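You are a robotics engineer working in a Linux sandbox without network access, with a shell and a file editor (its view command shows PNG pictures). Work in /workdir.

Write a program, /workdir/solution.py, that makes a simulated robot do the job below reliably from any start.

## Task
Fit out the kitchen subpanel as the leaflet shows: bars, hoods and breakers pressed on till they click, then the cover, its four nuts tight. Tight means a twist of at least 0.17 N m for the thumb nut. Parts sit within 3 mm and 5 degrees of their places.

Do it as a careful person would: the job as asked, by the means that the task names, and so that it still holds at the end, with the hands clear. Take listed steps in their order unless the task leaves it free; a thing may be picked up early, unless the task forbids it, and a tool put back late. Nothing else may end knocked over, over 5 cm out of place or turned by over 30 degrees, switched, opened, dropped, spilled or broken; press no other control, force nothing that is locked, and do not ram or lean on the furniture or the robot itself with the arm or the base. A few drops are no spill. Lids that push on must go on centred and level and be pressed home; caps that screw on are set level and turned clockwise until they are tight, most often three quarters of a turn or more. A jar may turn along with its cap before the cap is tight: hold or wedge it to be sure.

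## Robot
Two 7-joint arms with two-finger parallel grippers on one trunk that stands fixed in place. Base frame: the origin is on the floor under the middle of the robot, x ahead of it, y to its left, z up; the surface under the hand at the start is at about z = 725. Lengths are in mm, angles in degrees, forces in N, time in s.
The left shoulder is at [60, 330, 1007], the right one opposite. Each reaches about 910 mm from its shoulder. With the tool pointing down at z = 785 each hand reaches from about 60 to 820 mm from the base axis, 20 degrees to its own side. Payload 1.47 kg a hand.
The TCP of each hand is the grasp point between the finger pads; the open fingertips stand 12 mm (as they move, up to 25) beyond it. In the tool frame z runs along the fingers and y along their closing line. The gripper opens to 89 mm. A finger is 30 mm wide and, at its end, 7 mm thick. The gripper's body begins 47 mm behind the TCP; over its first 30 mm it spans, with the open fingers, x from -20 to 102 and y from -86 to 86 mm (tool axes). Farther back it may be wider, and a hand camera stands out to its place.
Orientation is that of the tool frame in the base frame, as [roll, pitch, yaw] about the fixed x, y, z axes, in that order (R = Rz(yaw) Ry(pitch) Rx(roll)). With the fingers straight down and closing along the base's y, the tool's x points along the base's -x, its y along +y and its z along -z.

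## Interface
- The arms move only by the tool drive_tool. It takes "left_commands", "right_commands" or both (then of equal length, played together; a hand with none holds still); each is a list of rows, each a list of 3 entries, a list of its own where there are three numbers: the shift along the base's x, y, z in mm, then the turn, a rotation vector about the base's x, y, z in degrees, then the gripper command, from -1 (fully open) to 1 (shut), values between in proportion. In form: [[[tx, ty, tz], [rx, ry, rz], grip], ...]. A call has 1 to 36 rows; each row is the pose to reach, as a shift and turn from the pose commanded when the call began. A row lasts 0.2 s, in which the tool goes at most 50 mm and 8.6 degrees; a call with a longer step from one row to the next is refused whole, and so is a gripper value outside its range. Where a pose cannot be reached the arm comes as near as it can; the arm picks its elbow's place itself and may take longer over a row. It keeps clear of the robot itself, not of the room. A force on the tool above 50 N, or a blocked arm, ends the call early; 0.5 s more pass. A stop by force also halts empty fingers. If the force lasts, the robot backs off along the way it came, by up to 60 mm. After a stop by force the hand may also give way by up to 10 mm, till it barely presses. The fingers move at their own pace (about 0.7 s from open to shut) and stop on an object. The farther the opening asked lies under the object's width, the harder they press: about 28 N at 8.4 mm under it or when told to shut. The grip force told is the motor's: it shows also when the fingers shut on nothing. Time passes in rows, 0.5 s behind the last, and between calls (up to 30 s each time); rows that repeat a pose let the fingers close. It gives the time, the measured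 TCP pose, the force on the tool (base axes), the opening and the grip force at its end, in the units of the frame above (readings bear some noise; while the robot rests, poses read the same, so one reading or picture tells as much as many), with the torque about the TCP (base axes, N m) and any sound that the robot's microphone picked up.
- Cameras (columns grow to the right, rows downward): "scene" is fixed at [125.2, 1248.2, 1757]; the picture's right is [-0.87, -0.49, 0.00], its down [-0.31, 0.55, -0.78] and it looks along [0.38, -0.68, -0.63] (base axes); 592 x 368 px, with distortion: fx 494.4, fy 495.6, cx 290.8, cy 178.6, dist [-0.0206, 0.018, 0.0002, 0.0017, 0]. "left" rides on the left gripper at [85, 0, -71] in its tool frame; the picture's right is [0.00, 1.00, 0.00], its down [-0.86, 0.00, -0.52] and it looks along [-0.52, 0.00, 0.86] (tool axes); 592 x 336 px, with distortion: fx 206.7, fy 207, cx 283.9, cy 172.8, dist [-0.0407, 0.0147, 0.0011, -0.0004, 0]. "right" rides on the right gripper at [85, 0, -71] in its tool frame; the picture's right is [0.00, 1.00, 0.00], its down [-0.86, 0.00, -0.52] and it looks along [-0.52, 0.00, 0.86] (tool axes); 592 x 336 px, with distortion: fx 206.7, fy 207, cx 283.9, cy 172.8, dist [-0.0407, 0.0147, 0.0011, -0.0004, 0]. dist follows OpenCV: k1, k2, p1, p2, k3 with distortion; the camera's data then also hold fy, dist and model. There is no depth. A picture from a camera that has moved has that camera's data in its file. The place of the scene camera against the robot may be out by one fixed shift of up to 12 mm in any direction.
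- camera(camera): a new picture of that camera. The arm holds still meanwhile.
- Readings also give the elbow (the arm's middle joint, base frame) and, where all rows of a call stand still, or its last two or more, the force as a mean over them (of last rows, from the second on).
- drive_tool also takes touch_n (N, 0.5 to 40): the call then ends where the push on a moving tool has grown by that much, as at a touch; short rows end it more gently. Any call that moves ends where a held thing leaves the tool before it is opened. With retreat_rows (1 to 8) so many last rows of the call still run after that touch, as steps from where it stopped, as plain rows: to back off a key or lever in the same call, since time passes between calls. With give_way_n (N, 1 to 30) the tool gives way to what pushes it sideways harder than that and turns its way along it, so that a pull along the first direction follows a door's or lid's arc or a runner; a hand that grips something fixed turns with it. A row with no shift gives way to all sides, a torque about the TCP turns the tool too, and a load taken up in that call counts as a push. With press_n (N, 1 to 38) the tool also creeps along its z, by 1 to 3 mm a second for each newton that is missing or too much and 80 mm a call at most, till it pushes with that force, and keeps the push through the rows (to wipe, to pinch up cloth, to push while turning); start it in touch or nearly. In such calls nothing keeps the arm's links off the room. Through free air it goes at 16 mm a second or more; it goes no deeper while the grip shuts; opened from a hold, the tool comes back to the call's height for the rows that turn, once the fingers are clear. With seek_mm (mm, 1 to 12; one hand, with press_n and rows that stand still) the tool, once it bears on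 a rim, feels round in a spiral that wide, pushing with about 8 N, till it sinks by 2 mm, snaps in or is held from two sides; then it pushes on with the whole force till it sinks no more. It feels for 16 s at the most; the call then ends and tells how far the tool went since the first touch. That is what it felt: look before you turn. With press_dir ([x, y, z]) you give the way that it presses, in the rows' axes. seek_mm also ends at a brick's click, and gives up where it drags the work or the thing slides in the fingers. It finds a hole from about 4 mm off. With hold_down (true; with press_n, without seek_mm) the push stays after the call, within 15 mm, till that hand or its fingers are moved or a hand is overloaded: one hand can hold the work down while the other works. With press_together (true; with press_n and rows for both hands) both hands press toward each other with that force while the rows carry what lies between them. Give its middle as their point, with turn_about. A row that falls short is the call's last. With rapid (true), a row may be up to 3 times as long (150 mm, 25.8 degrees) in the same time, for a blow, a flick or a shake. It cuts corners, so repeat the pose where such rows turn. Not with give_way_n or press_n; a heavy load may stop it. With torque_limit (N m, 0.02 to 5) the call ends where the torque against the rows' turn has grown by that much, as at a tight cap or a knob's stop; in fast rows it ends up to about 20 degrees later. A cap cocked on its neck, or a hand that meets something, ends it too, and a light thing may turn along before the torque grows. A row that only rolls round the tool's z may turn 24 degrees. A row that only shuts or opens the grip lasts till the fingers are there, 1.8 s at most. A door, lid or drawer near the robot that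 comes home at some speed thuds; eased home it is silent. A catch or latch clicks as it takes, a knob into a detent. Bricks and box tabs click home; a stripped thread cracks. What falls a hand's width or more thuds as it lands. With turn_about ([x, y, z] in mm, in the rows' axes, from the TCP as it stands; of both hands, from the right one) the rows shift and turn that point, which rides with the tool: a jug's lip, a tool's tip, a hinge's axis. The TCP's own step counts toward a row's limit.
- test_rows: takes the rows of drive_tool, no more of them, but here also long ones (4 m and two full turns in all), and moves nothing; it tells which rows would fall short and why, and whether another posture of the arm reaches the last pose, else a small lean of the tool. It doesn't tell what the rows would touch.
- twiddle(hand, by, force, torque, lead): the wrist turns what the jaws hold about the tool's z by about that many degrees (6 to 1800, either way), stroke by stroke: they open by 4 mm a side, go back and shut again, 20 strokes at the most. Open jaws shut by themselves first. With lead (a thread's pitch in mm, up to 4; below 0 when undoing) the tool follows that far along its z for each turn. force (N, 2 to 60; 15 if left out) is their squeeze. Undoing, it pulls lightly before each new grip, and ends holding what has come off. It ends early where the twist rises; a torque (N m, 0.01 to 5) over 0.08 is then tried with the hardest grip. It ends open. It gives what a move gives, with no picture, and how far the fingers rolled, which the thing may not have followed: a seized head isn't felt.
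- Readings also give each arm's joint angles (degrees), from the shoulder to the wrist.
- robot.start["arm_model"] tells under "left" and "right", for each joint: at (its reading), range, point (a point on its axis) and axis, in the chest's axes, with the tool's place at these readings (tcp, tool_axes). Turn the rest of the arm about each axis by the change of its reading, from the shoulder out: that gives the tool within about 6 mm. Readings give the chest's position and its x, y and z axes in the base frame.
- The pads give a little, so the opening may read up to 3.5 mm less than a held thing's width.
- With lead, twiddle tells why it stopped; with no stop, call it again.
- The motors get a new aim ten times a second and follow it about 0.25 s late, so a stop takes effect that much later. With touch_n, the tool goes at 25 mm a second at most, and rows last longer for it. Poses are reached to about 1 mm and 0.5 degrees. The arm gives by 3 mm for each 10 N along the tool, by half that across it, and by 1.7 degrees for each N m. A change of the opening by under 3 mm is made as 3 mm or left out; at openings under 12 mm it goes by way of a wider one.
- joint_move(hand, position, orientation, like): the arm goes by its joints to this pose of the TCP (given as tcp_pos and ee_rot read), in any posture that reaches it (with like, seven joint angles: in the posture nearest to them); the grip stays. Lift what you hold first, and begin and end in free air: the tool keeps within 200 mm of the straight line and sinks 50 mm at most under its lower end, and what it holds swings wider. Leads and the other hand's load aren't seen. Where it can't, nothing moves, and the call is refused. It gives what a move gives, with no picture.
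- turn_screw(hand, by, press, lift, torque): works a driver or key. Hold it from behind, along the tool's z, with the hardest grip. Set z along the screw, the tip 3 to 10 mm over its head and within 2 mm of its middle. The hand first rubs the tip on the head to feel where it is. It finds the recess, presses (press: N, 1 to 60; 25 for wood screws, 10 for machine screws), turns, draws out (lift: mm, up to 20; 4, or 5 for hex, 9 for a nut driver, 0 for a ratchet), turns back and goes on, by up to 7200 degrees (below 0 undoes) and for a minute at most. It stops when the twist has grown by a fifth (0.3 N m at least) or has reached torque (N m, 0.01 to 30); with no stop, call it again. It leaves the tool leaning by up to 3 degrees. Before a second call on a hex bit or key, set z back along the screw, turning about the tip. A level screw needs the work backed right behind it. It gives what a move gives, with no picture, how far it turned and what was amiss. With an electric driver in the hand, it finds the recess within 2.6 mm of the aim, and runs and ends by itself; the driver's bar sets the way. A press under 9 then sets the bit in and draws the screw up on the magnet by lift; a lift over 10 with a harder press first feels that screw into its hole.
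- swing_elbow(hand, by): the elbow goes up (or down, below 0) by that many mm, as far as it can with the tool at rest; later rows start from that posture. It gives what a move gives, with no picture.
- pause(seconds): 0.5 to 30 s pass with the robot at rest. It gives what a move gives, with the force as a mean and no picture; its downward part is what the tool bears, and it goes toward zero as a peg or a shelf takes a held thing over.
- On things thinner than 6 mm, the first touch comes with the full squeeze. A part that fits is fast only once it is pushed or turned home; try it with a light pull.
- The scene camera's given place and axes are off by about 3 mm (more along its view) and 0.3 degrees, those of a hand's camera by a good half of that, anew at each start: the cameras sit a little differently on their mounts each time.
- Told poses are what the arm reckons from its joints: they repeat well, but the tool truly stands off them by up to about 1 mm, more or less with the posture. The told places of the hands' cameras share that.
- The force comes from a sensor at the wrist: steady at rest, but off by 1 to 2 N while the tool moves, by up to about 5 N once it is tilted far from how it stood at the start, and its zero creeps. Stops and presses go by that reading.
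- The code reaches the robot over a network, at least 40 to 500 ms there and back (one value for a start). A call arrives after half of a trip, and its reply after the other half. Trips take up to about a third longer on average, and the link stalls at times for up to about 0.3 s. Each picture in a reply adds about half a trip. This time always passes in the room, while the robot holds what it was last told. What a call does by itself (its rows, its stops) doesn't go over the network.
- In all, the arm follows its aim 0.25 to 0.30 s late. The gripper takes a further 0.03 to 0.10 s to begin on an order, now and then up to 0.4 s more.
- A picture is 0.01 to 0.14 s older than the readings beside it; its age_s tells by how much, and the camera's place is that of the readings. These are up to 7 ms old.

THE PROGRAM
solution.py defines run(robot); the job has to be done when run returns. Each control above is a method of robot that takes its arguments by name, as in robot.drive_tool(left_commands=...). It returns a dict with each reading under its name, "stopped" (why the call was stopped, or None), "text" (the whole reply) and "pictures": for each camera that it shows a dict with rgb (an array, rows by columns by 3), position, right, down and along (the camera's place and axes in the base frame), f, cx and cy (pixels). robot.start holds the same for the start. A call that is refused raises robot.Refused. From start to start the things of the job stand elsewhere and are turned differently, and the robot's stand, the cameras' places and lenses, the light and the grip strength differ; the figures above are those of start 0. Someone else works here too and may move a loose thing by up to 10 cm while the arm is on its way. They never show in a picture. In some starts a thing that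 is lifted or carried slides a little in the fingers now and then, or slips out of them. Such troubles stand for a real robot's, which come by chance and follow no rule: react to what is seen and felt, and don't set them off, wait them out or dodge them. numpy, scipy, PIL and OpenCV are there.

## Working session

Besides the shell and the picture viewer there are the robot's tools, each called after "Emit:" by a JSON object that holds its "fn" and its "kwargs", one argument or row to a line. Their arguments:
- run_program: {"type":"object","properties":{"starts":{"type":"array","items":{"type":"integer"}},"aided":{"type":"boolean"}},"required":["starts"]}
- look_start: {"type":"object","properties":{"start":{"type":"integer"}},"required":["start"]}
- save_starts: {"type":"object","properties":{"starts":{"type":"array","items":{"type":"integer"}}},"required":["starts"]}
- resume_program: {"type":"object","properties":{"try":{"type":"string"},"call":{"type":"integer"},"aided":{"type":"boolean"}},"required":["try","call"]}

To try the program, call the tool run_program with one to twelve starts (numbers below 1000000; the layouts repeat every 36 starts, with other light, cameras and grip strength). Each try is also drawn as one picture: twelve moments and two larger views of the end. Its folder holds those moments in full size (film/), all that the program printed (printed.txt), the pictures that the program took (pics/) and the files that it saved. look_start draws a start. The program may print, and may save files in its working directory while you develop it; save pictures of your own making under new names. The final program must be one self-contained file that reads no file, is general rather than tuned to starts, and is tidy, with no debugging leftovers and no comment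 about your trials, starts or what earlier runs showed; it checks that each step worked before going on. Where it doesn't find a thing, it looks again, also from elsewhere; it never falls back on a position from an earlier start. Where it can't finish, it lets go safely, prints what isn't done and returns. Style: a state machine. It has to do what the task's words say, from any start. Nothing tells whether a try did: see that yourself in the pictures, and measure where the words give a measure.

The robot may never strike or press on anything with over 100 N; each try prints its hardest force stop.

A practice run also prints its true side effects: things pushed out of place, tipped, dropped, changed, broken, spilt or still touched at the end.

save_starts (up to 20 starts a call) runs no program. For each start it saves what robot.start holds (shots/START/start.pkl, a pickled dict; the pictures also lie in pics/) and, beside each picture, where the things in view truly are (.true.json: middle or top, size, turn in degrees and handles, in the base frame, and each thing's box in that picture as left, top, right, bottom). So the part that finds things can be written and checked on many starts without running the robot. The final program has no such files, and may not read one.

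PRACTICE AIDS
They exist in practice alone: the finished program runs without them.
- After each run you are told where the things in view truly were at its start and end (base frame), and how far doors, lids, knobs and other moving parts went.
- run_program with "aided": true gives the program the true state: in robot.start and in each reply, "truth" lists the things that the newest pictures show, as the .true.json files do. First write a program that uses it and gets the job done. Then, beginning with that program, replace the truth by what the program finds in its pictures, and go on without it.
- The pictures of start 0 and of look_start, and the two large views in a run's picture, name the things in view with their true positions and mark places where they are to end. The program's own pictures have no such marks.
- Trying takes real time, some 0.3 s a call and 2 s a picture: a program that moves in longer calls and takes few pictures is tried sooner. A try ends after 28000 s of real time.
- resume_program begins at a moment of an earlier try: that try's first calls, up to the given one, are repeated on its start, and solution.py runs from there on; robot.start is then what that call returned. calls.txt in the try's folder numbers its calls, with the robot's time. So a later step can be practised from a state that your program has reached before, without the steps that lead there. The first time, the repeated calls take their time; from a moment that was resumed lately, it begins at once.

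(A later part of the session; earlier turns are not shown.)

```bash
cd /workdir && cat src/p4.py src/p5.py
```

```text
# ---------------------------------------------------------------- the hands

CARRY_HEIGHT = BENCH + 96
PLAY = 12


class Setback(Exception):
    """A step did not work: the hands withdraw and the bench is surveyed anew."""


def upright_tool(at, camera_side=0.0, lean=0.0):
    """The tool pointing down with its camera toward a heading, and leaning toward the camera."""
    return shift(at) @ spin(camera_side) @ frame((180, 0, 0)) @ frame((0, lean, 0))


def subdivided(poses, step=40.0, turn=7.5):
    """Poses along a path, after its first, that are no farther apart than a step and a turn."""
    poses = np.asarray(poses)
    turns = turn_of(poses[1:] @ inverse(poses[:-1]))
    shifts = np.diff(poses[:, :3, 3], axis=0)
    lengths = np.maximum(norm(shifts, axis=1) / step, norm(turns, axis=1) / turn) + 1e-6
    marks = np.append(0, lengths.cumsum())
    along = np.interp(np.linspace(0, marks[-1], int(marks[-1]) + 2)[1:], marks, np.arange(len(marks)))
    index = np.minimum(along.astype(int), len(turns) - 1)
    part = (along - index)[:, None]
    result = frame(turns[index] * part) @ poses[index]
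    result[:, :3, 3] = poses[index, :3, 3] + shifts[index] * part
    return result


class Hand:
    """One arm with its gripper and camera. Both hands share the robot's latest readings."""

    def __init__(self, robot, name, readings):
        self.robot, self.name, self.readings = robot, name, readings
        self.side = 1 if name == "left" else -1
        self.shoulder = np.add(readings["chest position"], (60, self.side * 330, 0))
        self.home = upright_tool((400, 40 + self.side * 540, 940))
        self.other = self.load = self.grasp = self.wood = None
        self.command, self.clicks, self.offset = -1.0, 0, np.zeros(3)

    def reading(self, name):
        return np.array(self.readings[f"{self.name}_{name}"], float)

    @property
    def pose(self):
        pose = shift(self.reading("tcp_pos"))
        pose[:3, :3] = Rotation.from_euler("xyz", self.reading("ee_rot"), degrees=True).as_matrix()
        return pose

    @property
    def body(self):
        """The boxes of the hand and its load, in the tool frame."""
        load = self.load.shape.boxes.at(inverse(self.grasp.pose)) if self.load else Boxes()
        return gripper(self.reading("opening")) + load

    def call(self, control, **arguments):
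        reply = getattr(self.robot, control)(**arguments)
        self.readings.update(reply)
        heard = str(reply.get("heard"))
        self.clicks += heard.count("snap") + heard.count("click") - heard.count("pop")
        if self.load:
            self.load.pose = self.pose @ inverse(self.grasp.pose)
        return reply

    def hold(self, thing, grasp):
        self.load, self.grasp = thing, grasp
        thing.pose = self.pose @ inverse(grasp.pose)

    def holds(self, width):
        return -4.5 < self.reading("opening") - width < 3

    # The arm is reckoned as lying in the plane of its shoulder and the tool's axis.

    def outward(self, at, axis):
        line = at - self.shoulder
        return line - (line * axis).sum(-1, keepdims=True) * axis

    def roll(self, tools):
        outward = self.outward(tools[..., :3, 3], tools[..., :3, 2])
        return -heading(np.einsum("...i,...ij->...j", outward, tools[..., :3, :3]))

    def strain(self, tools):
        """How awkward the tool's poses are for the arm; infinite out of reach."""
        at, axis = tools[..., :3, 3], tools[..., :3, 2]
        across, along = norm(self.outward(at, axis), axis=-1), ((at - self.shoulder) * axis).sum(-1)
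        wrist, roll, tilt = np.hypot(across - 76, along - 247), np.abs(self.roll(tools)), tilt_of(tools)
        strain = 3 * ramp(wrist, 590, 636) ** 2 + 3 * ramp(wrist, 360, 260) ** 2 + 3 * ramp(across, 330, 170)
        strain += roll / 200 + 3 * ramp(roll + tilt / 2, 110, 165) + (tilt / 30) ** 2
        fine = (wrist < 636) & (wrist > 260) & (across > 170) & (roll + tilt / 2 < 165) & (tilt < 62)
        return np.where(fine, strain, np.inf)

    def between(self, start, goal):
        """Poses from one to the other, along which the wrist stays within its range."""
        part = np.linspace(0, 1, 25)[:, None]
        at, axis = ((1 - part) * start[:3, k] + part * goal[:3, k] for k in (3, 2))
        first = self.roll(start)
        if abs(first) > 140 and np.allclose(start, self.pose):
            wrist = -self.side * self.reading("joint angles")[6]
            first = wrist + wrap(first - wrist)
        axis = unit(axis)
        return from_axes(unit(self.outward(at, axis)), axis, at) @ spin(np.linspace(first, self.roll(goal), 25))

    def route(self, start, goal, obstacles):
        """A path that rises over the things on the bench and keeps off the obstacles, as a list of legs."""
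        body, middle = self.body, (start[:3, 3] + goal[:3, 3]) / 2
        needed = min(15, body.gap([start, goal], obstacles).min() - 1)
        for detour in (None, (500, middle[1], middle[2]), (470, self.side * 330, 900)):
            stops = [start, goal]
            if detour is not None:
                stops[1:1] = [self.moved(start, detour), self.moved(goal, detour)]
            path = np.concatenate([self.between(first, second) for first, second in zip(stops, stops[1:])])
            path = raised(path, np.maximum(CARRY_HEIGHT - body.lowest(path), 0))
            if body.gap(path, obstacles).min() > needed:
                legs = [[start, path[0]], path, [path[-1], goal]]
                return [leg for leg in legs if not np.allclose(leg[0], leg[-1], atol=1e-3) or leg is path]
        raise Setback(f"no free way for the {self.name} hand")

    def moved(self, tool, at):
        """The tool at another place, with the same roll and lean."""
        return from_axes(unit(self.outward(np.array(at), tool[:3, 2])), tool[:3, 2], at) @ spin(self.roll(tool))

    def rows(self, start, poses):
        rows, last = [], np.zeros(3)
        for pose, turn in zip(poses, turn_of(poses @ inverse(start))):
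            last = min(turn, turn - 360 * unit(turn), key=lambda vector: norm(vector - last))
            rows.append([(pose[:3, 3] - start[:3, 3]).tolist(), last.tolist(), self.command])
        return {f"{self.name}_commands": rows}

    def can_reach(self, *goals):
        """Whether the robot says that the tool can go to these poses, one after the other."""
        stops = [self.pose, *goals]
        path = np.concatenate([self.between(first, second)[3::3] for first, second in zip(stops, stops[1:])])
        return f"{self.name} hand would fall short" not in self.robot.test_rows(**self.rows(stops[0], path))

    def drive(self, poses, **options):
        """Follows the poses; tells why it was stopped, if it was."""
        start = self.pose
        for first in range(0, len(poses), 36):
            stopped = self.call("drive_tool", **self.rows(start, poses[first:first + 36]), **options)["stopped"]
            if stopped:
                return stopped
            start = poses[first:first + 36][-1]
        return None

    def follow(self, legs, step=40.0):
        """Moves through free air, with a rest at each corner and a short last step, on which the arm lands precisely."""
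        goal = legs[-1][-1]
        poses = np.concatenate([[self.pose]] + [np.concatenate([subdivided(leg, step), leg[-1:]]) for leg in legs])[:-1]
        stopped = self.drive(np.concatenate([poses[1:-1], subdivided(poses[-2:], 6, 1.5)[-2:]]))
        if stopped:
            raise Setback(stopped)
        self.check_arrival(goal, 15)

    def check_arrival(self, goal, slack):
        if norm(self.pose[:3, 3] - goal[:3, 3]) > slack or norm(turn_of(self.pose @ inverse(goal))) > 5:
            raise Setback(f"the {self.name} hand fell short")

    def unwind(self):
        """Takes the hand home by the arm's joints, into the plainest posture."""
        at = self.home[:3, 3]
        like = [-self.side * heading(at - self.shoulder), -15, 0, 130, 0, 60, -self.side * float(self.roll(self.home))]
        angles = Rotation.from_matrix(self.home[:3, :3]).as_euler("xyz", degrees=True)
        self.call("joint_move", hand=self.name, position=at.tolist(), orientation=angles.tolist(), like=like)

    def move(self, goal):
        self.follow([[self.pose, goal]], 25.0)

    def feel(self, *path, force=4.0):
        """Moves slowly along the path, up to a touch; tells whether there was one."""
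        touched = bool(self.drive(subdivided([self.pose, *path], 4.8), touch_n=force))
        if not touched:
            self.check_arrival(path[-1], 5)
        return touched

    def stay(self, rows=1, **options):
        return self.drive(np.tile(self.pose, (rows, 1, 1)), **options)

    def aim_fingers(self, opening):
        """Sets the opening that the fingers take on during the next move."""
        self.command = float(np.clip(1 - 2 * opening / FULLY_OPEN, -1, 1))

    def set_fingers(self, opening):
        self.aim_fingers(opening)
        self.stay()

    def let_go(self, play=PLAY):
        width, self.load = self.grasp.width, None
        self.set_fingers(width + play)

    def bear(self, force, rows=5, **options):
        """Presses straight down with a force, giving way sideways."""
        return self.stay(rows, press_n=force, press_dir=[0, 0, -1], **(options or {"give_way_n": 1}))

    def press(self, force, clicks):
        """Presses down until there have been that many clicks or up to the force, and eases off again."""
        for target in (12, 22, 30, 38):
            if self.clicks < clicks:
                self.bear(min(force, target))
        for _ in range(5):
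            push = self.reading("contact_force")[2]
            if self.clicks >= clicks or push > force - 3:
                break
            self.drive(np.tile(raised(self.pose, -0.2 * (force - push) - 0.6), (2, 1, 1)))
        self.ease()

    def ease(self):
        """Lets a push on the work die away, slowly enough to give way sideways."""
        for target in np.arange(min(self.reading("contact_force")[2] - 9, 38), 3, -9):
            self.bear(float(target), 2)
        self.bear(1.5, 4)

    def picture(self):
        return self.call("camera", camera=self.name)["pictures"][self.name]

    def view(self, picture, tool, hands):
        distance = (np.abs((inverse(hands.poses) @ np.append(picture["position"], 1))[:, :3]) - hands.halves).max(1)
        hands = Boxes(hands.poses[distance > 12], hands.halves[distance > 12])
        return View(picture, tool[:3, :3] @ self.offset, hands, self.wood)

    def shoot(self):
        """A picture, with the tool's pose and the boxes of both hands at that moment."""
        picture = self.picture()
        return picture, self.pose, sum((gripper(hand.reading("opening")).at(hand.pose) for hand in (self, self.other)), Boxes())

    def look(self):
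        return self.view(*self.shoot())


# ---------------------------------------------------------------- planning

EASY_REACH = 697
DROP = 11.5


@dataclass
class Plan:
    """A hand takes a thing by a grasp and brings it to a goal, perhaps by way of the other hand."""
    cost: float
    thing: Thing
    hand: Hand
    pose: np.ndarray
    grasp: Grasp
    goal: np.ndarray
    seat: tuple = None
    site: np.ndarray = None
    second: Grasp = None

    def tool_poses(self):
        """The poses that each hand has to reach."""
        if self.site is None:
            return {self.hand: [self.pose @ self.grasp.pose, self.goal @ self.grasp.pose]}
        taking = self.site @ self.second.pose
        return {self.hand: [self.pose @ self.grasp.pose, self.site @ self.grasp.pose],
                self.hand.other: [backed(taking, 130), taking, self.goal @ self.second.pose]}


def crowding(tools, widths, obstacles):
    """A cost for the nearness of the open hand to the obstacles; infinite where it would touch them or the bench."""
    cost = np.full(len(tools), np.inf)
    for width in np.unique(widths):
        body = gripper(width, width + PLAY)
        index = np.flatnonzero((widths == width) & (body.lowest(tools) > BENCH + 2))
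        gap = body.gap(tools[index], obstacles, 15)
        cost[index] = np.where(gap > 1, 16 / (np.abs(gap) + 2) - 0.9, np.inf)
    return cost


class Planner:
    """Finds the easiest way to get a part to its seat, or else nearer to that."""

    SITES = frame(grid([-15, 0, 15], [-20, 0], [-30, 0, 30])[:, None], grid([520], [-220, -110, 0, 110], [870])).reshape(-1, 4, 4)

    def __init__(self, job):
        self.job, self.hands, self.panel = job, job.hands, job.panel

    def obstacles(self, thing):
        return boxes_of(other for other in self.job.things if other is not thing)

    def ratings(self, places, grasps, obstacles, lift=0.0):
        """Cost of holding a thing, as an array over the hands, its places and the grasps."""
        tools = places[:, None] @ np.array([grasp.pose for grasp in grasps])
        widths = np.broadcast_to([grasp.width for grasp in grasps], tools.shape[:2])
        cost = np.array([hand.strain(tools) for hand in self.hands]) + [grasp.cost for grasp in grasps]
        open_ones = np.isfinite(cost).any(0)
        near = crowding(tools[open_ones], widths[open_ones], obstacles)
        if lift:
            near = np.minimum(near, 8 + crowding(raised(tools[open_ones], lift), widths[open_ones], obstacles))
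        cost[:, open_ones] += near
        for hand, tool in self.job.failures:
            alike = (norm(tools[..., :3, 3] - tool[:3, 3], axis=-1) < 15) & ((tools * tool)[..., :3, :3].sum((-1, -2)) > 2.9)
            cost[self.hands.index(hand)] += 4 * alike
        return cost

    def picks(self, thing):
        """The best pick of a thing by each hand and grasp: its cost, and the thing's pose among its like turns."""
        places = thing.pose @ thing.shape.turns
        cost = self.ratings(places, thing.shape.grasps, self.obstacles(thing))
        return cost.min(1), places[cost.argmin(1)]

    def fittings(self, shape, seat):
        """The same for holding a part in its seat."""
        places = self.panel.pose @ shift(seat) @ shape.turns
        fits = np.array([grasp.fits for grasp in shape.grasps])
        grasps = [grasp for grasp in shape.grasps if grasp.fits]
        cost = np.full((2, len(places), len(fits)), np.inf)
        cost[..., fits] = self.ratings(places, grasps, boxes_of([self.panel, self.job.leaflet]), DROP * bool(shape.push))
        cost[..., fits] += [tilt_of(grasp.pose) / 10 for grasp in grasps]
        return cost.min(1), places[cost.argmin(1)]

    def first_in_reach(self, plans):
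        for plan in sorted(plans, key=lambda plan: plan.cost)[:10]:
            short = [(hand, tools) for hand, tools in plan.tool_poses().items() if not hand.can_reach(*tools)]
            if not short:
                return plan
        return None

    def fit(self, shape, seat):
        """A plan that fits one of the parts of this shape, or that prepares for it."""
        fit_cost, goals = self.fittings(shape, seat)
        things = [thing for thing in self.job.loose if thing.shape is shape and thing.pose is not None]
        picks, plans = {thing: self.picks(thing) for thing in things}, []
        for thing, (cost, poses) in picks.items():
            total = cost + fit_cost
            for h, k in cheapest(total, 5):
                plans.append(Plan(total[h, k], thing, self.hands[h], poses[h, k], shape.grasps[k], goals[h, k], seat))
        if 30 < shape.radius < 100 and min([plan.cost for plan in plans], default=np.inf) > fit_cost.min() + 8:
            for thing in sorted(things, key=lambda thing: picks[thing][0].min())[:2]:
                plans += self.hand_overs(thing, *picks[thing], fit_cost, goals, seat)
        takers = [hand for hand, cost in zip(self.hands, fit_cost.min(1)) if cost < fit_cost.min() + 4]
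        return self.first_in_reach(plans) or self.set_aside(things, takers, True) or self.make_room(things, takers)

    def hand_overs(self, thing, pick_cost, poses, fit_cost, goals, seat):
        grasps, plans = thing.shape.grasps, []
        for h, giver in enumerate(self.hands):
            firsts = np.array([k for k, in cheapest(pick_cost[h], 80)], int)
            for j, in cheapest(fit_cost[1 - h], 24):
                second = grasps[j]
                for k, gap in list(zip(*self.compatible(grasps, firsts, second)))[:12]:
                    sites = self.sites(thing.shape, giver, grasps[k], second)
                    cost = giver.strain(sites @ grasps[k].pose) + giver.other.strain(sites @ second.pose)
                    cost += 2 * (self.panel.shape.bounds.at(self.panel.pose).hide(1e4 * Z, sites[:, :3, 3] * (X + Y) + BENCH * Z))
                    total = pick_cost[h, k] + fit_cost[1 - h, j] + cost.min() / 2 + 20 / gap
                    if np.isfinite(total):
                        plans.append(Plan(total, thing, giver, poses[h, k], grasps[k], goals[1 - h, j], seat,
                                          sites[cost.argmin()], second))
        return plans

    @staticmethod
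    def compatible(grasps, firsts, second):
        """Those of the first grasps that leave room for the second hand to come and the first to go, with their gaps."""
        taker = gripper(second.width, second.width + PLAY).at(second.pose)
        poses, gaps = np.array([grasp.pose for grasp in grasps]), np.full(len(grasps), np.inf)
        widths = np.array([grasp.width for grasp in grasps])
        for coming, going in ((0, 0), (30, 0), (0, 30)):
            for width in np.unique(widths[firsts]):
                index = firsts[widths[firsts] == width]
                tools = shift(coming * second.pose[:3, 2]) @ backed(poses[index], going)
                gaps[index] = np.minimum(gaps[index], gripper(width, width + PLAY).gap(tools, taker, 12))
            firsts = firsts[gaps[firsts] > 4]
        return firsts, gaps[firsts]

    def sites(self, shape, giver, first, second):
        """Poses of a part between the hands, with the two tools in a V."""
        own, other = first.pose[:3, 2], second.pose[:3, 2]
        up, left = -unit(own + other + 1e-3), unit(other - own + 1e-3) * giver.side
        return self.SITES @ inverse(from_axes(unit(np.cross(left, up)), up, shape.middle))

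    def free_spots(self, thing):
        """Places on the bench with room for the thing, and a cost for each."""
        low, high = self.job.area
        radius = norm(np.sort(thing.shape.bounds.halves[0])[1:])
        spots = grid(*[np.arange(low[k] + radius + 10, high[k] - radius, 20) for k in (0, 1)], [BENCH + 5])
        post = Boxes(np.eye(4), (0, 0, 60))
        room = post.gap(shift(spots), self.obstacles(thing) + self.job.lane, radius + 60) - radius
        spots = spots[(room > 10) & ~self.job.taken(spots, radius)] * (X + Y)
        return spots, 60 / (post.gap(shift(spots + BENCH * Z), self.obstacles(thing), radius + 60) - radius + 1) - 1

    def set_aside(self, things, takers, improve=False, held_by=None):
        """A plan that puts one of the things down elsewhere, as well placed as can be for a hand that fits it."""
        plans = []
        for thing in things:
            shape, obstacles = thing.shape, self.obstacles(thing)
            spots, spot_cost = self.free_spots(thing)
            spot_cost += norm(spots - thing.middle * (X + Y), axis=1) / 300
            places = shift(spots)[:, None, None] @ spin(np.arange(0, 360, 30))[:, None] @ shape.rests
            cost = self.prospect(shape, places, takers)
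            if improve:
                cost[cost > self.prospect(shape, thing.pose, takers) - 0.5] = np.inf
            cost += spot_cost[:, None, None]
            grasps = [held_by.grasp] if held_by else shape.grasps
            ends = shape.rests @ np.array([grasp.pose for grasp in grasps])[:, None]
            lowest = np.array([gripper(grasp.width, grasp.width + PLAY).lowest(end) for grasp, end in zip(grasps, ends)])
            falls = np.maximum(BENCH + 2.5 - lowest, 0)
            fall_cost = np.where((falls < 16) & (tilt_of(ends) < 62), falls, np.inf)
            if held_by:
                picks = [(0, held_by, thing.pose, 0)]
            else:
                outlook = (cost.min((0, 1), initial=np.inf) + fall_cost + (tilt_of(ends) / 30) ** 2).min(1)
                pick_cost, poses = self.picks(thing)
                picks = [(pick_cost[h, k], self.hands[h], poses[h, k], k) for h, k in cheapest(pick_cost + outlook, 40)]
            for first, hand, pose, k in picks:
                grasp, usable = grasps[k], np.isfinite(fall_cost[k])
                goals = raised(places[:, :, usable], falls[k, usable]).reshape(-1, 4, 4)
                total = (cost + fall_cost[k])[:, :, usable].ravel() + hand.strain(goals @ grasp.pose) + first
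                best = np.array(cheapest(total, 12), int).ravel()
                total = total[best] + crowding(goals[best] @ grasp.pose, np.full(len(best), grasp.width), obstacles)
                plans += [Plan(total[j], thing, hand, pose, grasp, goals[best[j]]) for j, in cheapest(total, 5 if held_by else 1)]
        return self.first_in_reach(plans)

    def prospect(self, shape, poses, takers):
        """A rough cost of fitting a part that lies in these poses: lying down, it goes by the other hand."""
        middles, upright = poses[..., :2, :3] @ shape.middle + poses[..., :2, 3], poses[..., 2, 2]
        passed = (upright < 0.9) & (shape.radius > 30)
        distance = np.min([np.where(passed, norm(middles - hand.other.shoulder[:2], axis=-1),
                                    norm(middles - hand.shoulder[:2], axis=-1)) for hand in takers], 0)
        height = poses[..., 2, :3] @ shape.middle + poses[..., 2, 3] - BENCH
        return np.maximum(distance - 600, 0) / 12 + (1 - upright) * (3 if shape.radius > 30 else 20) + height / 15

    def drag(self, things):
        """A plan that drags one of the things out of a tight spot, under the shut fingertips."""
        plans, moves = [], (spin(np.arange(0, 360, 30))[:, None, :3, 0] * [[30], [55]]).reshape(-1, 3)
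        for thing in things:
            shape, obstacles = thing.shape, self.obstacles(thing)
            gaps = shape.bounds.gap(shift(moves * np.linspace(0, 1, 5)[:, None, None]) @ thing.pose, obstacles, 55)
            gaps, ends = gaps.reshape(5, -1), (thing.middle + moves)[:, :2]
            useful = (gaps.min(0) > gaps[0] - 1) & (gaps[-1] > gaps[0] + 10)
            useful &= ((ends > self.job.area[0]) & (ends < self.job.area[1])).all(1)
            top = np.append(thing.middle[:2], boxes_of([thing]).corners()[..., 2].max() + fingertip(0))
            grasps = [Grasp(inverse(thing.pose) @ upright_tool(top, turn) @ shift(off * X), 0.0, abs(off) / 4)
                      for turn in range(0, 360, 15) for off in (0, -9, 9)]
            places = shift(np.r_[[0 * Z], moves[useful]]) @ thing.pose
            cost = self.ratings(places, grasps, obstacles)
            cost = cost[:, :1] + cost[:, 1:] + (norm(moves, axis=1) / 10 - gaps[-1] / 2)[useful, None]
            plans += [Plan(cost[h, j, k], thing, self.hands[h], thing.pose, grasps[k], places[j + 1])
                      for h, j, k in cheapest(cost, 5)]
        return self.first_in_reach(plans)

    def make_room(self, things, takers):
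        """A plan that gets things out of a place where they can't be taken as needed, or that clears it."""
        neighbours = [other for other in self.job.loose if other not in things and other.pose is not None
                      and other.shape.radius < 100 and other.shape.boxes.gap(other.pose, boxes_of(things), 60)[0] < 50]
        self.job.lane += boxes_of(things).grown(50)
        return self.set_aside(things, takers) or self.drag(things) or self.set_aside(neighbours, self.hands)

    def shortfall(self, seats, moves):
        """How far the worst of the seats is out of easy reach after each move of the enclosure."""
        points = apply(self.panel.pose, seats)[:, :2] + moves[:, None, :2]
        return np.min([norm(points - hand.shoulder[:2], axis=2) for hand in self.hands], 0).max(1) - EASY_REACH

    def swept(self, move):
        return sum((ENCLOSURE.bounds.at(shift(move * part) @ self.panel.pose) for part in (0.15, 0.4, 0.7, 1)), Boxes())

    def pull(self, seats, later):
        """The best move of the enclosure that brings the seats into reach, and the things in its way."""
        moves = grid(np.arange(-170, 1, 10), steps(80, 10), [0])
        corners = ENCLOSURE.bounds.at(self.panel.pose).corners()[0, :, :2] + moves[:, None, :2]
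        moves = moves[(corners.min(1) > self.job.area[0] - 10).all(1) & (corners.max(1) < self.job.area[1] + 10).all(1)]
        cost = norm(moves, axis=1) + 20 * np.maximum(self.shortfall(seats, moves), 0)
        rest = self.shortfall(later, moves)
        cost += np.where(rest > 0, 30 + rest, 0)
        others, blocks = [thing for thing in self.job.things if thing is not self.panel and thing.pose is not None], []
        for thing in others:
            poses = shift(moves * np.linspace(0, 1, 6)[:, None, None]) @ self.panel.pose
            gaps = ENCLOSURE.bounds.gap(poses, boxes_of([thing])).reshape(6, -1)
            blocks.append(gaps.min(0) < np.minimum(gaps[0] - 1, 6))
            cost += blocks[-1] * 50 + (gaps[-1] < 22) * 25 if thing.shape.radius < 100 else blocks[-1] * 300
        best = cost.argmin()
        return moves[best], [thing for thing, block in zip(others, blocks) if block[best] and thing.shape.radius < 100]

    def wall_grip(self, move):
        """A plan that holds the enclosure by a long wall for that move."""
        grasps = [Grasp(upright_tool((x, y, 47 + fingertip(3)), turn), 3.0, abs(x) / 30)
                  for x in steps(80, 20) for y in (-103.6, 103.6) for turn in (0, 180)]
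        places = np.array([self.panel.pose, shift(move) @ self.panel.pose])
        cost = self.ratings(places, grasps, self.obstacles(self.panel)).sum(1)
        return self.first_in_reach([Plan(cost[h, k], self.panel, self.hands[h], places[0], grasps[k], places[1])
                                    for h, k in cheapest(cost, 6)])


def cheapest(costs, count):
    """Indices of the lowest finite costs."""
    order = np.argsort(costs, axis=None)[:count]
    return list(zip(*np.unravel_index(order[np.isfinite(costs.ravel()[order])], costs.shape)))
```

```bash
cd /workdir && cat src/p6.py; cat dev/build.py dev/lib.py dev/strays.py dev/ts.py dev/y3.py dev/ed.py; ls dev runs
```

```text
# ---------------------------------------------------------------- the job

VIEWPOINTS = [
    {"right": [(415, -330), (665, -330), (665, -80), (415, -80)],
     "left": [(415, 660), (665, 660), (665, 420), (665, 170), (415, 170), (415, 420)]},
    {"right": [(540, -420), (740, -200), (540, -200), (540, 40)], "left": [(540, 540), (740, 300), (540, 300)]},
]
TAKEN = (3, 0.5, 0.5, 0.2, 0.3, 0.2), grid(steps(5, 1), [0], [0], [0], [0], [0])
CARRIED = (0.6, 0.5, 4, 0.2, 1.5, 0.2), grid([0], [0], np.arange(-3, 13), [0], steps(9, 1.5), [0])
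THREAD = 6
SEATED = 5
TWIST = 0.28
MOST_SETBACKS = 6
MOST_PLANS = 25


class Job:
    """The state machine: each state is a method that does its step and returns the next state."""

    def __init__(self, robot):
        self.refusal = robot.Refused
        readings = dict(robot.start)
        self.hands = [Hand(robot, name, readings) for name in HANDS]
        self.hands[0].other, self.hands[1].other = reversed(self.hands)
        self.panel, self.leaflet = Thing(ENCLOSURE), Thing(LEAFLET)
        self.loose = [Thing(shape) for step in STEPS for shape, _ in step]
        self.steps = [list(step) for step in STEPS]
        self.area = self.plan = None
        self.lane, self.failures, self.blocked = Boxes(), [], []
        self.setbacks = self.plans = self.clicks = 0
        self.outdated = False

    def run(self):
        state = self.survey
        while state:
            state = self.step(state)

    def step(self, state):
        try:
            return state()
        except (Setback, self.refusal) as trouble:
            print(f"Setback in {state.__name__}: {trouble}")
            self.setbacks += 1
            if state in (self.give_up, self.finish):
                return None
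            return self.recover if self.setbacks <= MOST_SETBACKS else self.give_up

    @property
    def things(self):
        return [self.panel, self.leaflet, *self.loose]

    @property
    def holder(self):
        return next((hand for hand in self.hands if hand.load), None)

    def taken(self, spots, radius):
        return (norm(spots[:, None, :2] - np.reshape(self.blocked, (-1, 2)), axis=2) < radius + 60).any(1)

    # ---- moving and looking

    def travel(self, hand, goal):
        obstacles = boxes_of([self.leaflet]) + hand.other.body.at(hand.other.pose)
        hand.follow(hand.route(hand.pose, goal, obstacles), 25 if hand.load else 40)
        if hand.load and not hand.holds(hand.grasp.width):
            raise Setback(f"the {hand.load.shape.name} slipped out")

    def park(self, hand):
        if norm(hand.pose[:3, 3] - hand.home[:3, 3]) > 20:
            self.travel(hand, hand.home)
            if (np.abs(hand.reading("joint angles")).take([0, 2]) > (100, 30)).any():
                hand.unwind()

    def hover(self, hand, tool):
        """Brings the hand over a pose, clear of everything on the bench."""
        self.park(hand.other)
        self.travel(hand, raised(tool, max(CARRY_HEIGHT - hand.body.lowest(tool), 0)))

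    def descend(self, hand, tool):
        """Lines the hand up over a pose and lowers it; gives the height left where something was in the way."""
        lined_up = raised(tool, max(hand.pose[2, 3] - tool[2, 3] - 3, 0))
        touched = hand.feel(lined_up, tool)
        return hand.pose[2, 3] - tool[2, 3] if touched else 0.0

    def rise(self, hand):
        height = CARRY_HEIGHT - hand.body.lowest(hand.pose)
        if height > 1:
            hand.move(raised(hand.pose, height))

    def relocate(self, thing, view):
        """Refines the pose of a thing on the bench; tells whether the view shows it about where it was."""
        others = [other for other in self.things if other is not thing]
        tries = level_moves(5, 1, steps(2, 1) * np.degrees(1.5 / thing.shape.radius))
        pose, met = align(thing.shape, thing.pose, [view], boxes_of(others, "cores"), LYING, tries=tries)
        gain, seen, _ = Matcher([view], boxes_of(others)).score(thing.shape, pose[None], [view])[:, 0]
        if met < 0.3 or gain < 0:
            return False
        thing.pose = thing.shape.settled(pose)
        return True

    def measure_grasp(self, hand, view, freedom):
        """Measures how the load sits in the fingers: off their middle when just taken, or slid down when carried."""
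        part, tool = hand.load, hand.pose
        blockers = boxes_of([self.panel], "cores") if freedom is TAKEN else Boxes()
        pose, met = align(part.shape, part.pose, [view], blockers, freedom[0], tool[:3, :3], freedom[1])
        if met >= 0.25:
            hand.hold(part, replace(hand.grasp, pose=inverse(pose) @ tool))
        return met >= 0.25

    def check_grasp(self, hand, view):
        if not self.measure_grasp(hand, view, CARRIED):
            raise Setback(f"the {hand.load.shape.name} doesn't sit in the fingers as it should")

    def check_panel(self, view):
        if not self.relocate(self.panel, view):
            raise Setback("the enclosure is not where it was")

    def look_into_panel(self):
        """Views of the enclosure from six places above it."""
        views = []
        eyes = apply(self.panel.pose, [(-100, -45, 0), (0, -45, 0), (100, -45, 0), (100, 45, 0), (0, 45, 0), (-100, 45, 0)])
        hand = min(self.hands, key=lambda hand: norm(eyes - hand.shoulder, axis=1).max())
        self.park(hand.other)
        hand.aim_fingers(FULLY_OPEN)
        for eye in eyes:
            outward = (eye - hand.shoulder) * (X + Y)
            at = hand.shoulder * (X + Y) + unit(outward) * min(norm(outward) - 50, EASY_REACH - 15) + 885 * Z
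            self.travel(hand, upright_tool(at, heading(outward), 8))
            views.append(hand.look())
        return views

    # ---- states

    def survey(self):
        """Looks over the bench with both hands, and again from elsewhere while anything is missing."""
        views, self.outdated = [], False
        for hand in self.hands:
            hand.unwind()
        for viewpoints in VIEWPOINTS:
            for hand in self.hands[::-1]:
                self.park(hand.other)
                hand.aim_fingers(FULLY_OPEN)
                shots = []
                for x, y in viewpoints[hand.name]:
                    self.travel(hand, upright_tool((x, y, 945), 0, 31))
                    shots.append(hand.shoot())
                if hand.wood is None:
                    hand.offset = np.median([OpenFingers.camera_offset(picture, tool) for picture, tool, _ in shots], 0)
                    hand.wood = np.median([np.log(rgb[0] / rgb[2]) for rgb in (hand.view(*shot).bench + 5 for shot in shots)])
                views += [hand.view(*shot) for shot in shots]
            for thing in self.things:
                thing.pose = None
            detect(self.things, [], views)
            missing = [thing.shape.name for thing in self.things if thing.pose is None]
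            if not missing:
                break
        if self.panel.pose is None or self.leaflet.pose is None:
            raise Setback("not found: " + ", ".join(missing))
        if self.area is None:
            corners = boxes_of([self.panel, *self.loose]).corners().reshape(-1, 3)[:, :2]
            self.area = np.array([corners.min(0), corners.max(0)])
        self.blocked = []
        return self.choose

    def choose(self):
        """Plans the next move: a part toward its seat, or the enclosure into reach."""
        if not self.steps:
            return self.finish
        if self.outdated:
            return self.survey
        for hand in self.hands:
            self.park(hand)
        self.plans += 1
        if self.plans > MOST_PLANS:
            return self.give_up
        planner, step, stay = Planner(self), self.steps[0], np.zeros((1, 3))
        later = [seat for step in self.steps for _, seat in step]
        seats = later if step[0][0] is COVER else [seat for _, seat in step]
        self.lane = planner.swept(planner.pull(later, later)[0])
        self.plan = None
        if planner.shortfall(seats, stay)[0] > 8:
            move, in_the_way = planner.pull(seats, later)
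            self.lane += planner.swept(move)
            if move.any():
                self.plan = planner.set_aside(in_the_way, self.hands) or planner.wall_grip(move)
        for shape, seat in step:
            self.plan = self.plan or planner.fit(shape, seat)
        if not self.plan:
            raise Setback(f"no way to go on with the {step[0][0].name}")
        return self.pick

    def pick(self):
        plan = self.plan
        hand, thing, width = plan.hand, plan.thing, plan.grasp.width
        thing.pose = plan.pose
        if plan.seat:
            plan.goal = inverse(self.panel.pose) @ plan.goal
        if plan.seat and thing.shape is COVER:
            hand.aim_fingers(width + PLAY)
            self.hover(hand, self.panel.pose @ plan.goal @ plan.grasp.pose)
            self.check_panel(hand.look())
        hand.aim_fingers(width + PLAY if width else 0)
        self.hover(hand, thing.pose @ plan.grasp.pose)
        if not self.relocate(thing, hand.look()):
            raise Setback(f"the {thing.shape.name} is not where it was")
        if norm(thing.middle - apply(plan.pose, thing.shape.middle)) > 4:
            return self.choose
        tool = thing.pose @ plan.grasp.pose
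        self.failures.append((hand, tool))
        if self.descend(hand, tool) > 3:
            raise Setback(f"something is in the way at the {thing.shape.name}")
        if not width:
            return self.drag
        hand.set_fingers(0)
        if not hand.holds(width):
            hand.set_fingers(width + PLAY)
            raise Setback(f"the fingers missed the {thing.shape.name}")
        self.failures.pop()
        hand.hold(thing, replace(plan.grasp, pose=plan.grasp.pose @ shift((inverse(tool) @ hand.pose)[:3, 3] * (X + Z))))
        if thing is self.panel:
            return self.pull
        self.measure_grasp(hand, hand.look(), TAKEN)
        return self.put_down if not plan.seat else self.insert if plan.site is None else self.hand_over

    def drag(self):
        plan, hand = self.plan, self.plan.hand
        if not hand.feel(raised(hand.pose, -6)):
            raise Setback(f"the fingertips missed the {plan.thing.shape.name}")
        goal = shift((plan.goal - plan.pose)[:3, 3]) @ hand.pose
        hand.drive(subdivided([hand.pose, goal], 4), press_n=5, press_dir=[0, 0, -1])
        self.rise(hand)
        return self.survey

    def pull(self):
        hand = self.holder
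        goal = shift((self.plan.goal - self.plan.pose)[:3, 3]) @ hand.pose
        hand.drive(subdivided([hand.pose, goal], 4.8), touch_n=30)
        hand.stay(4, give_way_n=1)
        hand.let_go()
        self.rise(hand)
        self.check_panel(hand.look())
        return self.choose

    def hand_over(self):
        plan, giver = self.plan, self.holder
        taker, part, width = giver.other, giver.load, plan.second.width
        self.travel(giver, plan.site @ giver.grasp.pose)
        self.check_grasp(giver, giver.look())
        taker.aim_fingers(width + PLAY)
        self.travel(taker, backed(part.pose @ plan.second.pose, 130))
        taker.move(backed(part.pose @ plan.second.pose, 60))
        try:
            tries = grid(steps(3, 1), steps(3, 1), steps(3, 1), [0], [0], [0])
            pose, met = align(part.shape, part.pose, [taker.look()], Boxes(), (2, 2, 2, 0.5, 1.5, 0.5), giver.pose[:3, :3], tries)
            if met < 0.25:
                raise Setback(f"the {part.shape.name} is not seen in the other hand")
            tool = pose @ plan.second.pose
            if taker.feel(backed(tool, 52), tool):
                raise Setback("the hands touched")
            taker.set_fingers(0)
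            if not taker.holds(width):
                raise Setback(f"the fingers missed the {part.shape.name}")
        except Setback:
            taker.set_fingers(width + PLAY)
            taker.move(backed(taker.pose, 70))
            raise
        giver.let_go()
        taker.hold(part, plan.second)
        self.measure_grasp(taker, taker.look(), TAKEN)
        giver.move(backed(giver.pose, 110))
        return self.insert

    def put_down(self):
        hand = self.holder
        part, goal = hand.load, self.plan.goal
        self.hover(hand, goal @ hand.grasp.pose)
        if not self.outdated:
            self.check_grasp(hand, hand.look())
        if self.descend(hand, raised(goal @ hand.grasp.pose, -8)) > 18:
            self.blocked.append(part.middle[:2])
            raise Setback(f"something lies where the {part.shape.name} was to go")
        hand.let_go()
        part.pose = part.shape.settled(part.pose)
        self.outdated |= not np.allclose(goal[2], self.plan.pose[2], atol=0.5)
        self.rise(hand)
        return self.choose

    def insert(self):
        """Lowers the held part into its seat, feeling round for it where it catches."""
        hand, goal = self.holder, self.plan.goal
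        part = hand.load
        heights = np.arange(4, 90, 2)
        near = part.shape.boxes.gap(raised(goal, heights), self.panel.shape.boxes, 4) < 3.5
        entry = heights[near].max(initial=4) + 4
        crowded = gripper(hand.grasp.width).gap(goal @ hand.grasp.pose, self.panel.shape.boxes)[0] < 0.5
        end, slack = (THREAD, 3.3) if part.shape is NUT else (DROP * crowded, SEATED)

        def tool(height):
            return raised(self.panel.pose @ goal @ hand.grasp.pose, height)

        def height():
            return (inverse(self.panel.pose) @ part.pose)[2, 3] - goal[2, 3]

        def sight():
            view = hand.look()
            self.check_grasp(hand, view)
            if part.shape is not COVER:
                self.check_panel(view)

        self.hover(hand, tool(0))
        self.clicks = hand.clicks + 1
        sight()
        if self.descend(hand, tool(entry)):
            raise Setback(f"something is in the way of the {part.shape.name}")
        for _ in range(3):
            sight()
            self.descend(hand, tool(end if crowded else end - 2.5))
            if height() > end + slack:
                hand.bear(6)
            if height() > end + slack and not crowded:
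                hand.bear(10, seek_mm=4)
            if height() < end + slack:
                return self.screw if part.shape is NUT else self.lay if part.shape is COVER else self.push if crowded else self.press
            hand.move(raised(hand.pose, entry - height()))
        raise Setback(f"the {part.shape.name} doesn't go into its seat")

    def press(self):
        hand = self.holder
        hand.press(38, self.clicks)
        return self.push if hand.clicks < self.clicks else self.leave

    def push(self):
        """Presses the part home with the fingertips."""
        hand = self.holder
        part, (top, opening) = hand.load, hand.load.shape.push
        seat = self.panel.pose @ self.plan.goal
        side = 180 * (hand.grasp.pose[0, 0] < 0)
        tool = seat @ upright_tool((0, 0, top + fingertip(opening)), side)
        hand.let_go(10)
        hand.move(raised(hand.pose, 25))
        hand.aim_fingers(opening)
        hand.move(raised(tool, 25))
        hand.feel(raised(tool, -3))
        hand.press(47, self.clicks)
        if hand.clicks < self.clicks:
            raise Setback(f"the {part.shape.name} doesn't click")
        return self.leave

    def lay(self):
        """Makes sure that the cover lies flat, with all four studs through it."""
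        hand = self.holder
        hand.bear(8)
        self.check_grasp(hand, hand.look())
        hand.ease()
        holes = np.c_[STUDS, np.zeros(4)]
        if (apply(hand.load.pose, holes) - apply(self.panel.pose @ self.plan.goal, holes))[:, 2].max() > 7:
            raise Setback("the cover hangs on a stud")
        return self.leave

    def screw(self):
        """Runs the nut down its stud until the twist tells that it is tight."""
        hand, turned, stopped = self.holder, 0, None
        at = apply(self.panel.pose, self.plan.seat) + (THREAD + 3.5 + fingertip(hand.grasp.width)) * Z
        hand.let_go()
        hand.move(upright_tool(at, heading(hand.pose[:3, 0])))
        for _ in range(4):
            if not stopped and turned < 540 * THREAD:
                reply = hand.call("twiddle", hand=hand.name, by=1800, lead=1.0, torque=TWIST)
                turned, stopped = turned + abs(reply["fingers rolled"]), reply["stopped"]
        hand.aim_fingers(hand.reading("opening"))
        if "torque" not in str(stopped) or turned < 180 * THREAD:
            raise Setback(f"the nut isn't tight after {turned:.0f} degrees: {stopped}")
        return self.leave

    def leave(self):
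        plan = self.plan
        hand = plan.hand if plan.site is None else plan.hand.other
        if hand.load:
            hand.let_go()
        self.rise(hand)
        self.loose.remove(plan.thing)
        self.panel.shape = self.panel.shape.joined(plan.thing.shape, plan.seat)
        self.steps[0].remove((plan.thing.shape, plan.seat))
        self.steps = [step for step in self.steps if step]
        self.setbacks = self.plans = 0
        return self.choose

    def recover(self):
        """Withdraws the hands and puts down what they hold, so that the bench can be surveyed again."""
        self.outdated = True
        for hand in self.hands:
            if hand.load and (hand.load is self.panel or not hand.holds(hand.grasp.width)):
                hand.let_go()
            self.rise(hand)
        hand = self.holder
        if not hand:
            return self.survey
        self.park(hand.other)
        self.plan = Planner(self).set_aside([hand.load], self.hands, held_by=hand)
        if not self.plan:
            raise Setback(f"no place to put the {hand.load.shape.name} down")
        return self.put_down

    def give_up(self):
        print("Not done:", ", ".join(shape.name for step in self.steps for shape, _ in step))
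        hand = self.holder
        if hand:
            hand.feel(raised(hand.pose, BENCH - 3 - hand.body.lowest(hand.pose)))
            hand.let_go()
        return self.finish

    def finish(self):
        for hand in self.hands:
            self.park(hand)
        if not self.steps:
            print("The subpanel is fitted out.")
        return None


def run(robot):
    Job(robot).run()
import sys
src=''.join(open(f'/workdir/src/p{k}.py').read() for k in range(1,7))
a=dict(x.split('=',1) for x in sys.argv[1:])
if 'final' not in a:
    src+=open('/workdir/dev/tail.py').read()+f"RESUME = {a.get('resume')!r}\nSTOP = lambda job: {a.get('stop','()')}\n"
if 'script' in a: src+=open(a['script']).read()
open(a.get('out','/workdir/solution.py'),'w').write(src)
import sys,glob,pickle,time
exec(''.join(open(f'/workdir/src/p{k}.py').read() for k in range(1,7))+open('/workdir/dev/tail.py').read())
class R:
    Refused=KeyError
    start={'chest position':[0,0,1007.],'left_tcp_pos':[400,580,940],'right_tcp_pos':[400,-500,940],'left_ee_rot':[180,0,0],'right_ee_rot':[180,0,0],'left_opening':50,'right_opening':50}
    def test_rows(s,**k): return {}
Job.park=lambda s,h:None
def state(run,n):
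    job,name=load(sorted(glob.glob(f'/workdir/runs/{run}/j{n:04d}_*.pkl'))[0],R()); job.hands[0].readings.update(R.start); return job
def shot(run,n):
    d=load(f'/workdir/runs/{run}/s{n:04d}.pkl',R()); h=Hand(R(),d['hand'],R.start); h.offset,h.wood=d['offset'],d['wood']; d['view']=h.view(*d['shot']); d['tool']=d['shot'][1]; return d
def gam(v): return (255*(np.clip(v.rgb,0,255)[...,::-1]/255)**.7).astype(np.uint8)
def crop(v,c,n=70,z=3,im=None):
    return cv2.resize(cv2.getRectSubPix(gam(v),(n,n),tuple(map(float,v.project(np.array(c,float))))),None,fx=z,fy=z,interpolation=cv2.INTER_CUBIC)
exec(open('/workdir/dev/lib.py').read())
def case(run,n):
    d=load(f'/workdir/runs/{run}/stray{n:04d}.pkl',R()); job=d['job']; s=job.panel.shape; job.panel.shape=Shape('enclosure','black',ENCLOSURE.solids+s.solids[len(ENCLOSURE.solids):],12)
    fs=[int(f[-8:-4]) for f in sorted(glob.glob(f'/workdir/runs/{run}/s0*.pkl'))]; D=[shot(run,k) for k in [k for k in fs if k<=n][-6:]]
    T={(t['name'],tuple(t['centre'])):t for x in D for t in x['truth']}
    inside=[t for t in T.values() if (np.abs(apply(inverse(job.panel.pose),t['centre'])[:2])<(170,115)).all() and t['name']!='subpanel enclosure']
    return job,d['strays'],[x['view'] for x in D],inside
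CASES=[(f.split('/')[-2],int(f[-8:-4])) for f in sorted(glob.glob('/workdir/runs/019_*/stray*.pkl'))]
exec(open('/workdir/dev/strays.py').read())
sel=[CASES[int(a)] for a in sys.argv[2:]]; ims=[]
for run,n in sel:
    job,S,V,T=case(run,n); t0=time.time(); shape=S[-1]
    known=[t for t in job.things if t.pose is not None]
    B=[Backdrop(v,known) for v in V]; t1=time.time()
    merit,pose=find_stray(shape,B,boxes_of(known))
    if pose is None: print(run,n,shape.name,'NONE'); continue
    c=apply(pose,shape.middle); th=[t for t in T if t['name']==TRUE.get(shape.name,shape.name)]
    t=min(th,key=lambda t:norm(c-t['centre'])) if th else None
    print(CASES.index((run,n)),run[4:],n,shape.name,f'merit {merit:.2f} {t1-t0:.0f}+{time.time()-t1:.0f}s',c-t['centre'] if t else 'no truth',f'tilt {np.degrees(np.arccos(pose[2,2])):.0f}',t and t['tilt'],f'gap {shape.boxes.gap(pose,boxes_of(known))[0]:.1f}',flush=True)
    pickle.dump(pose,open(f'/tmp/stray_{run}_{n}.pkl','wb'))
    v=min(V,key=lambda v:norm(v.project(c)-(296,130))); im=overlay(v,shape,pose,boxes_of(known,'cores'))
    ims.append(cv2.getRectSubPix(im,(300,300),tuple(map(float,v.project(c)*2))))
ims+=[np.zeros((300,300,3),np.uint8)]*(-len(ims)%4)
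cv2.imwrite(f'/workdir/v/{sys.argv[1]}.png',np.vstack([np.hstack(ims[k:k+4]) for k in range(0,len(ims),4)]))

def experiment(job, state):
    import io, contextlib
    rng = np.random.default_rng(int(abs(job.hands[0].pose[0, 3] * 10)))
    G, S = (GROUND_FAULT, (slot(6), -35, 16)), (SINGLE, (slot(5), -35, 16))
    H = STEPS[1][0]
    fits, drops = SETS[int(rng.integers(len(SETS)))](locals())
    job.steps = [[x] for x in fits + drops]
    xs = list(rng.permutation([-105, 0, 105])); record = []
    def insert():
        if len(job.steps) > len(drops): return Job.insert(job)
        hand = job.holder; part = hand.load
        at = apply(job.panel.pose, (xs.pop() + rng.uniform(-25, 25), rng.uniform(-75, 75), 0))
        tool = job.panel.pose @ job.plan.goal @ hand.grasp.pose
        tool = shift(at - apply(job.panel.pose, job.plan.seat)) @ tool @ spin(rng.uniform(-25, 25))
        while np.isinf(hand.strain(tool)): tool = shift(unit(hand.shoulder - at) * (X + Y) * 10) @ tool
        job.hover(hand, tool); hand.let_go(20); job.loose.remove(part); job.steps.pop(0)
        job.look_into_panel(); record.append(part.shape)
        dump(dict(job=job, strays=record), f'stray{hand.robot.n:04d}.pkl'); print('stray', hand.robot.n, part.shape.name)
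        return job.choose
    job.__dict__['insert'] = insert
    _dump = dump
    def d(obj, path):
        f = job.__dict__.pop('insert'); _dump(obj, path); job.__dict__['insert'] = f
    globals()['dump'] = d
    return state
SETS = [lambda v: ([], [STEPS[0][0], STEPS[0][1], v['H']]), lambda v: (STEPS[2] + STEPS[3][:1], [v['S'], v['G'], v['S']]), lambda v: (STEPS[0][:1], [STEPS[2][0], v['H'], v['S']])]
def sub(f,a,b):
    f=f'/workdir/src/p{f}.py' if isinstance(f,int) else f
    s=open(f).read(); assert s.count(a)==1,(f,a[:60],s.count(a)); open(f,'w').write(s.replace(a,b))
def cut(f,a,z,b):
    """replace from a up to (not including) z"""
    f=f'/workdir/src/p{f}.py' if isinstance(f,int) else f
    s=open(f).read(); assert s.count(a)==1,(f,a[:60],s.count(a)); i=s.index(a); j=s.index(z,i+1) if z else len(s); open(f,'w').write(s[:i]+b+s[j:])
dev:
alldet.sh
arm32.py
base.py
build.py
col.py
e1.py
e2.py
e3.py
ed.py
errs.py
ev.sh
fing.py
fing2.py
fitdims.py
geo.py
ik.py
kin.py
lg.sh
lib.py
sheet.py
sim.py
strays.py
tail.py
tdet.py
truth.py
ts.py
x1.py
x2.py
x3.py
x4.py
x5.py
xc.py
y1.py
y2.py
y3.py

runs:
003_start7
004_start7
005_start32
006_start32
007_start32
008_start32
009_start32
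010_start0
010_start1
010_start10
010_start11
010_start2
010_start3
010_start4
010_start5
010_start6
010_start7
010_start8
010_start9
011_start32
012_start0
013_start0
013_start7
014_start0
015_start0
015_start13
015_start16
015_start7
016_start1
016_start2
017_start1
017_start3
018_start0
018_start13
018_start16
018_start20
019_start1
019_start11
019_start21
019_start22
019_start4
019_start6
019_start8
019_start9
```

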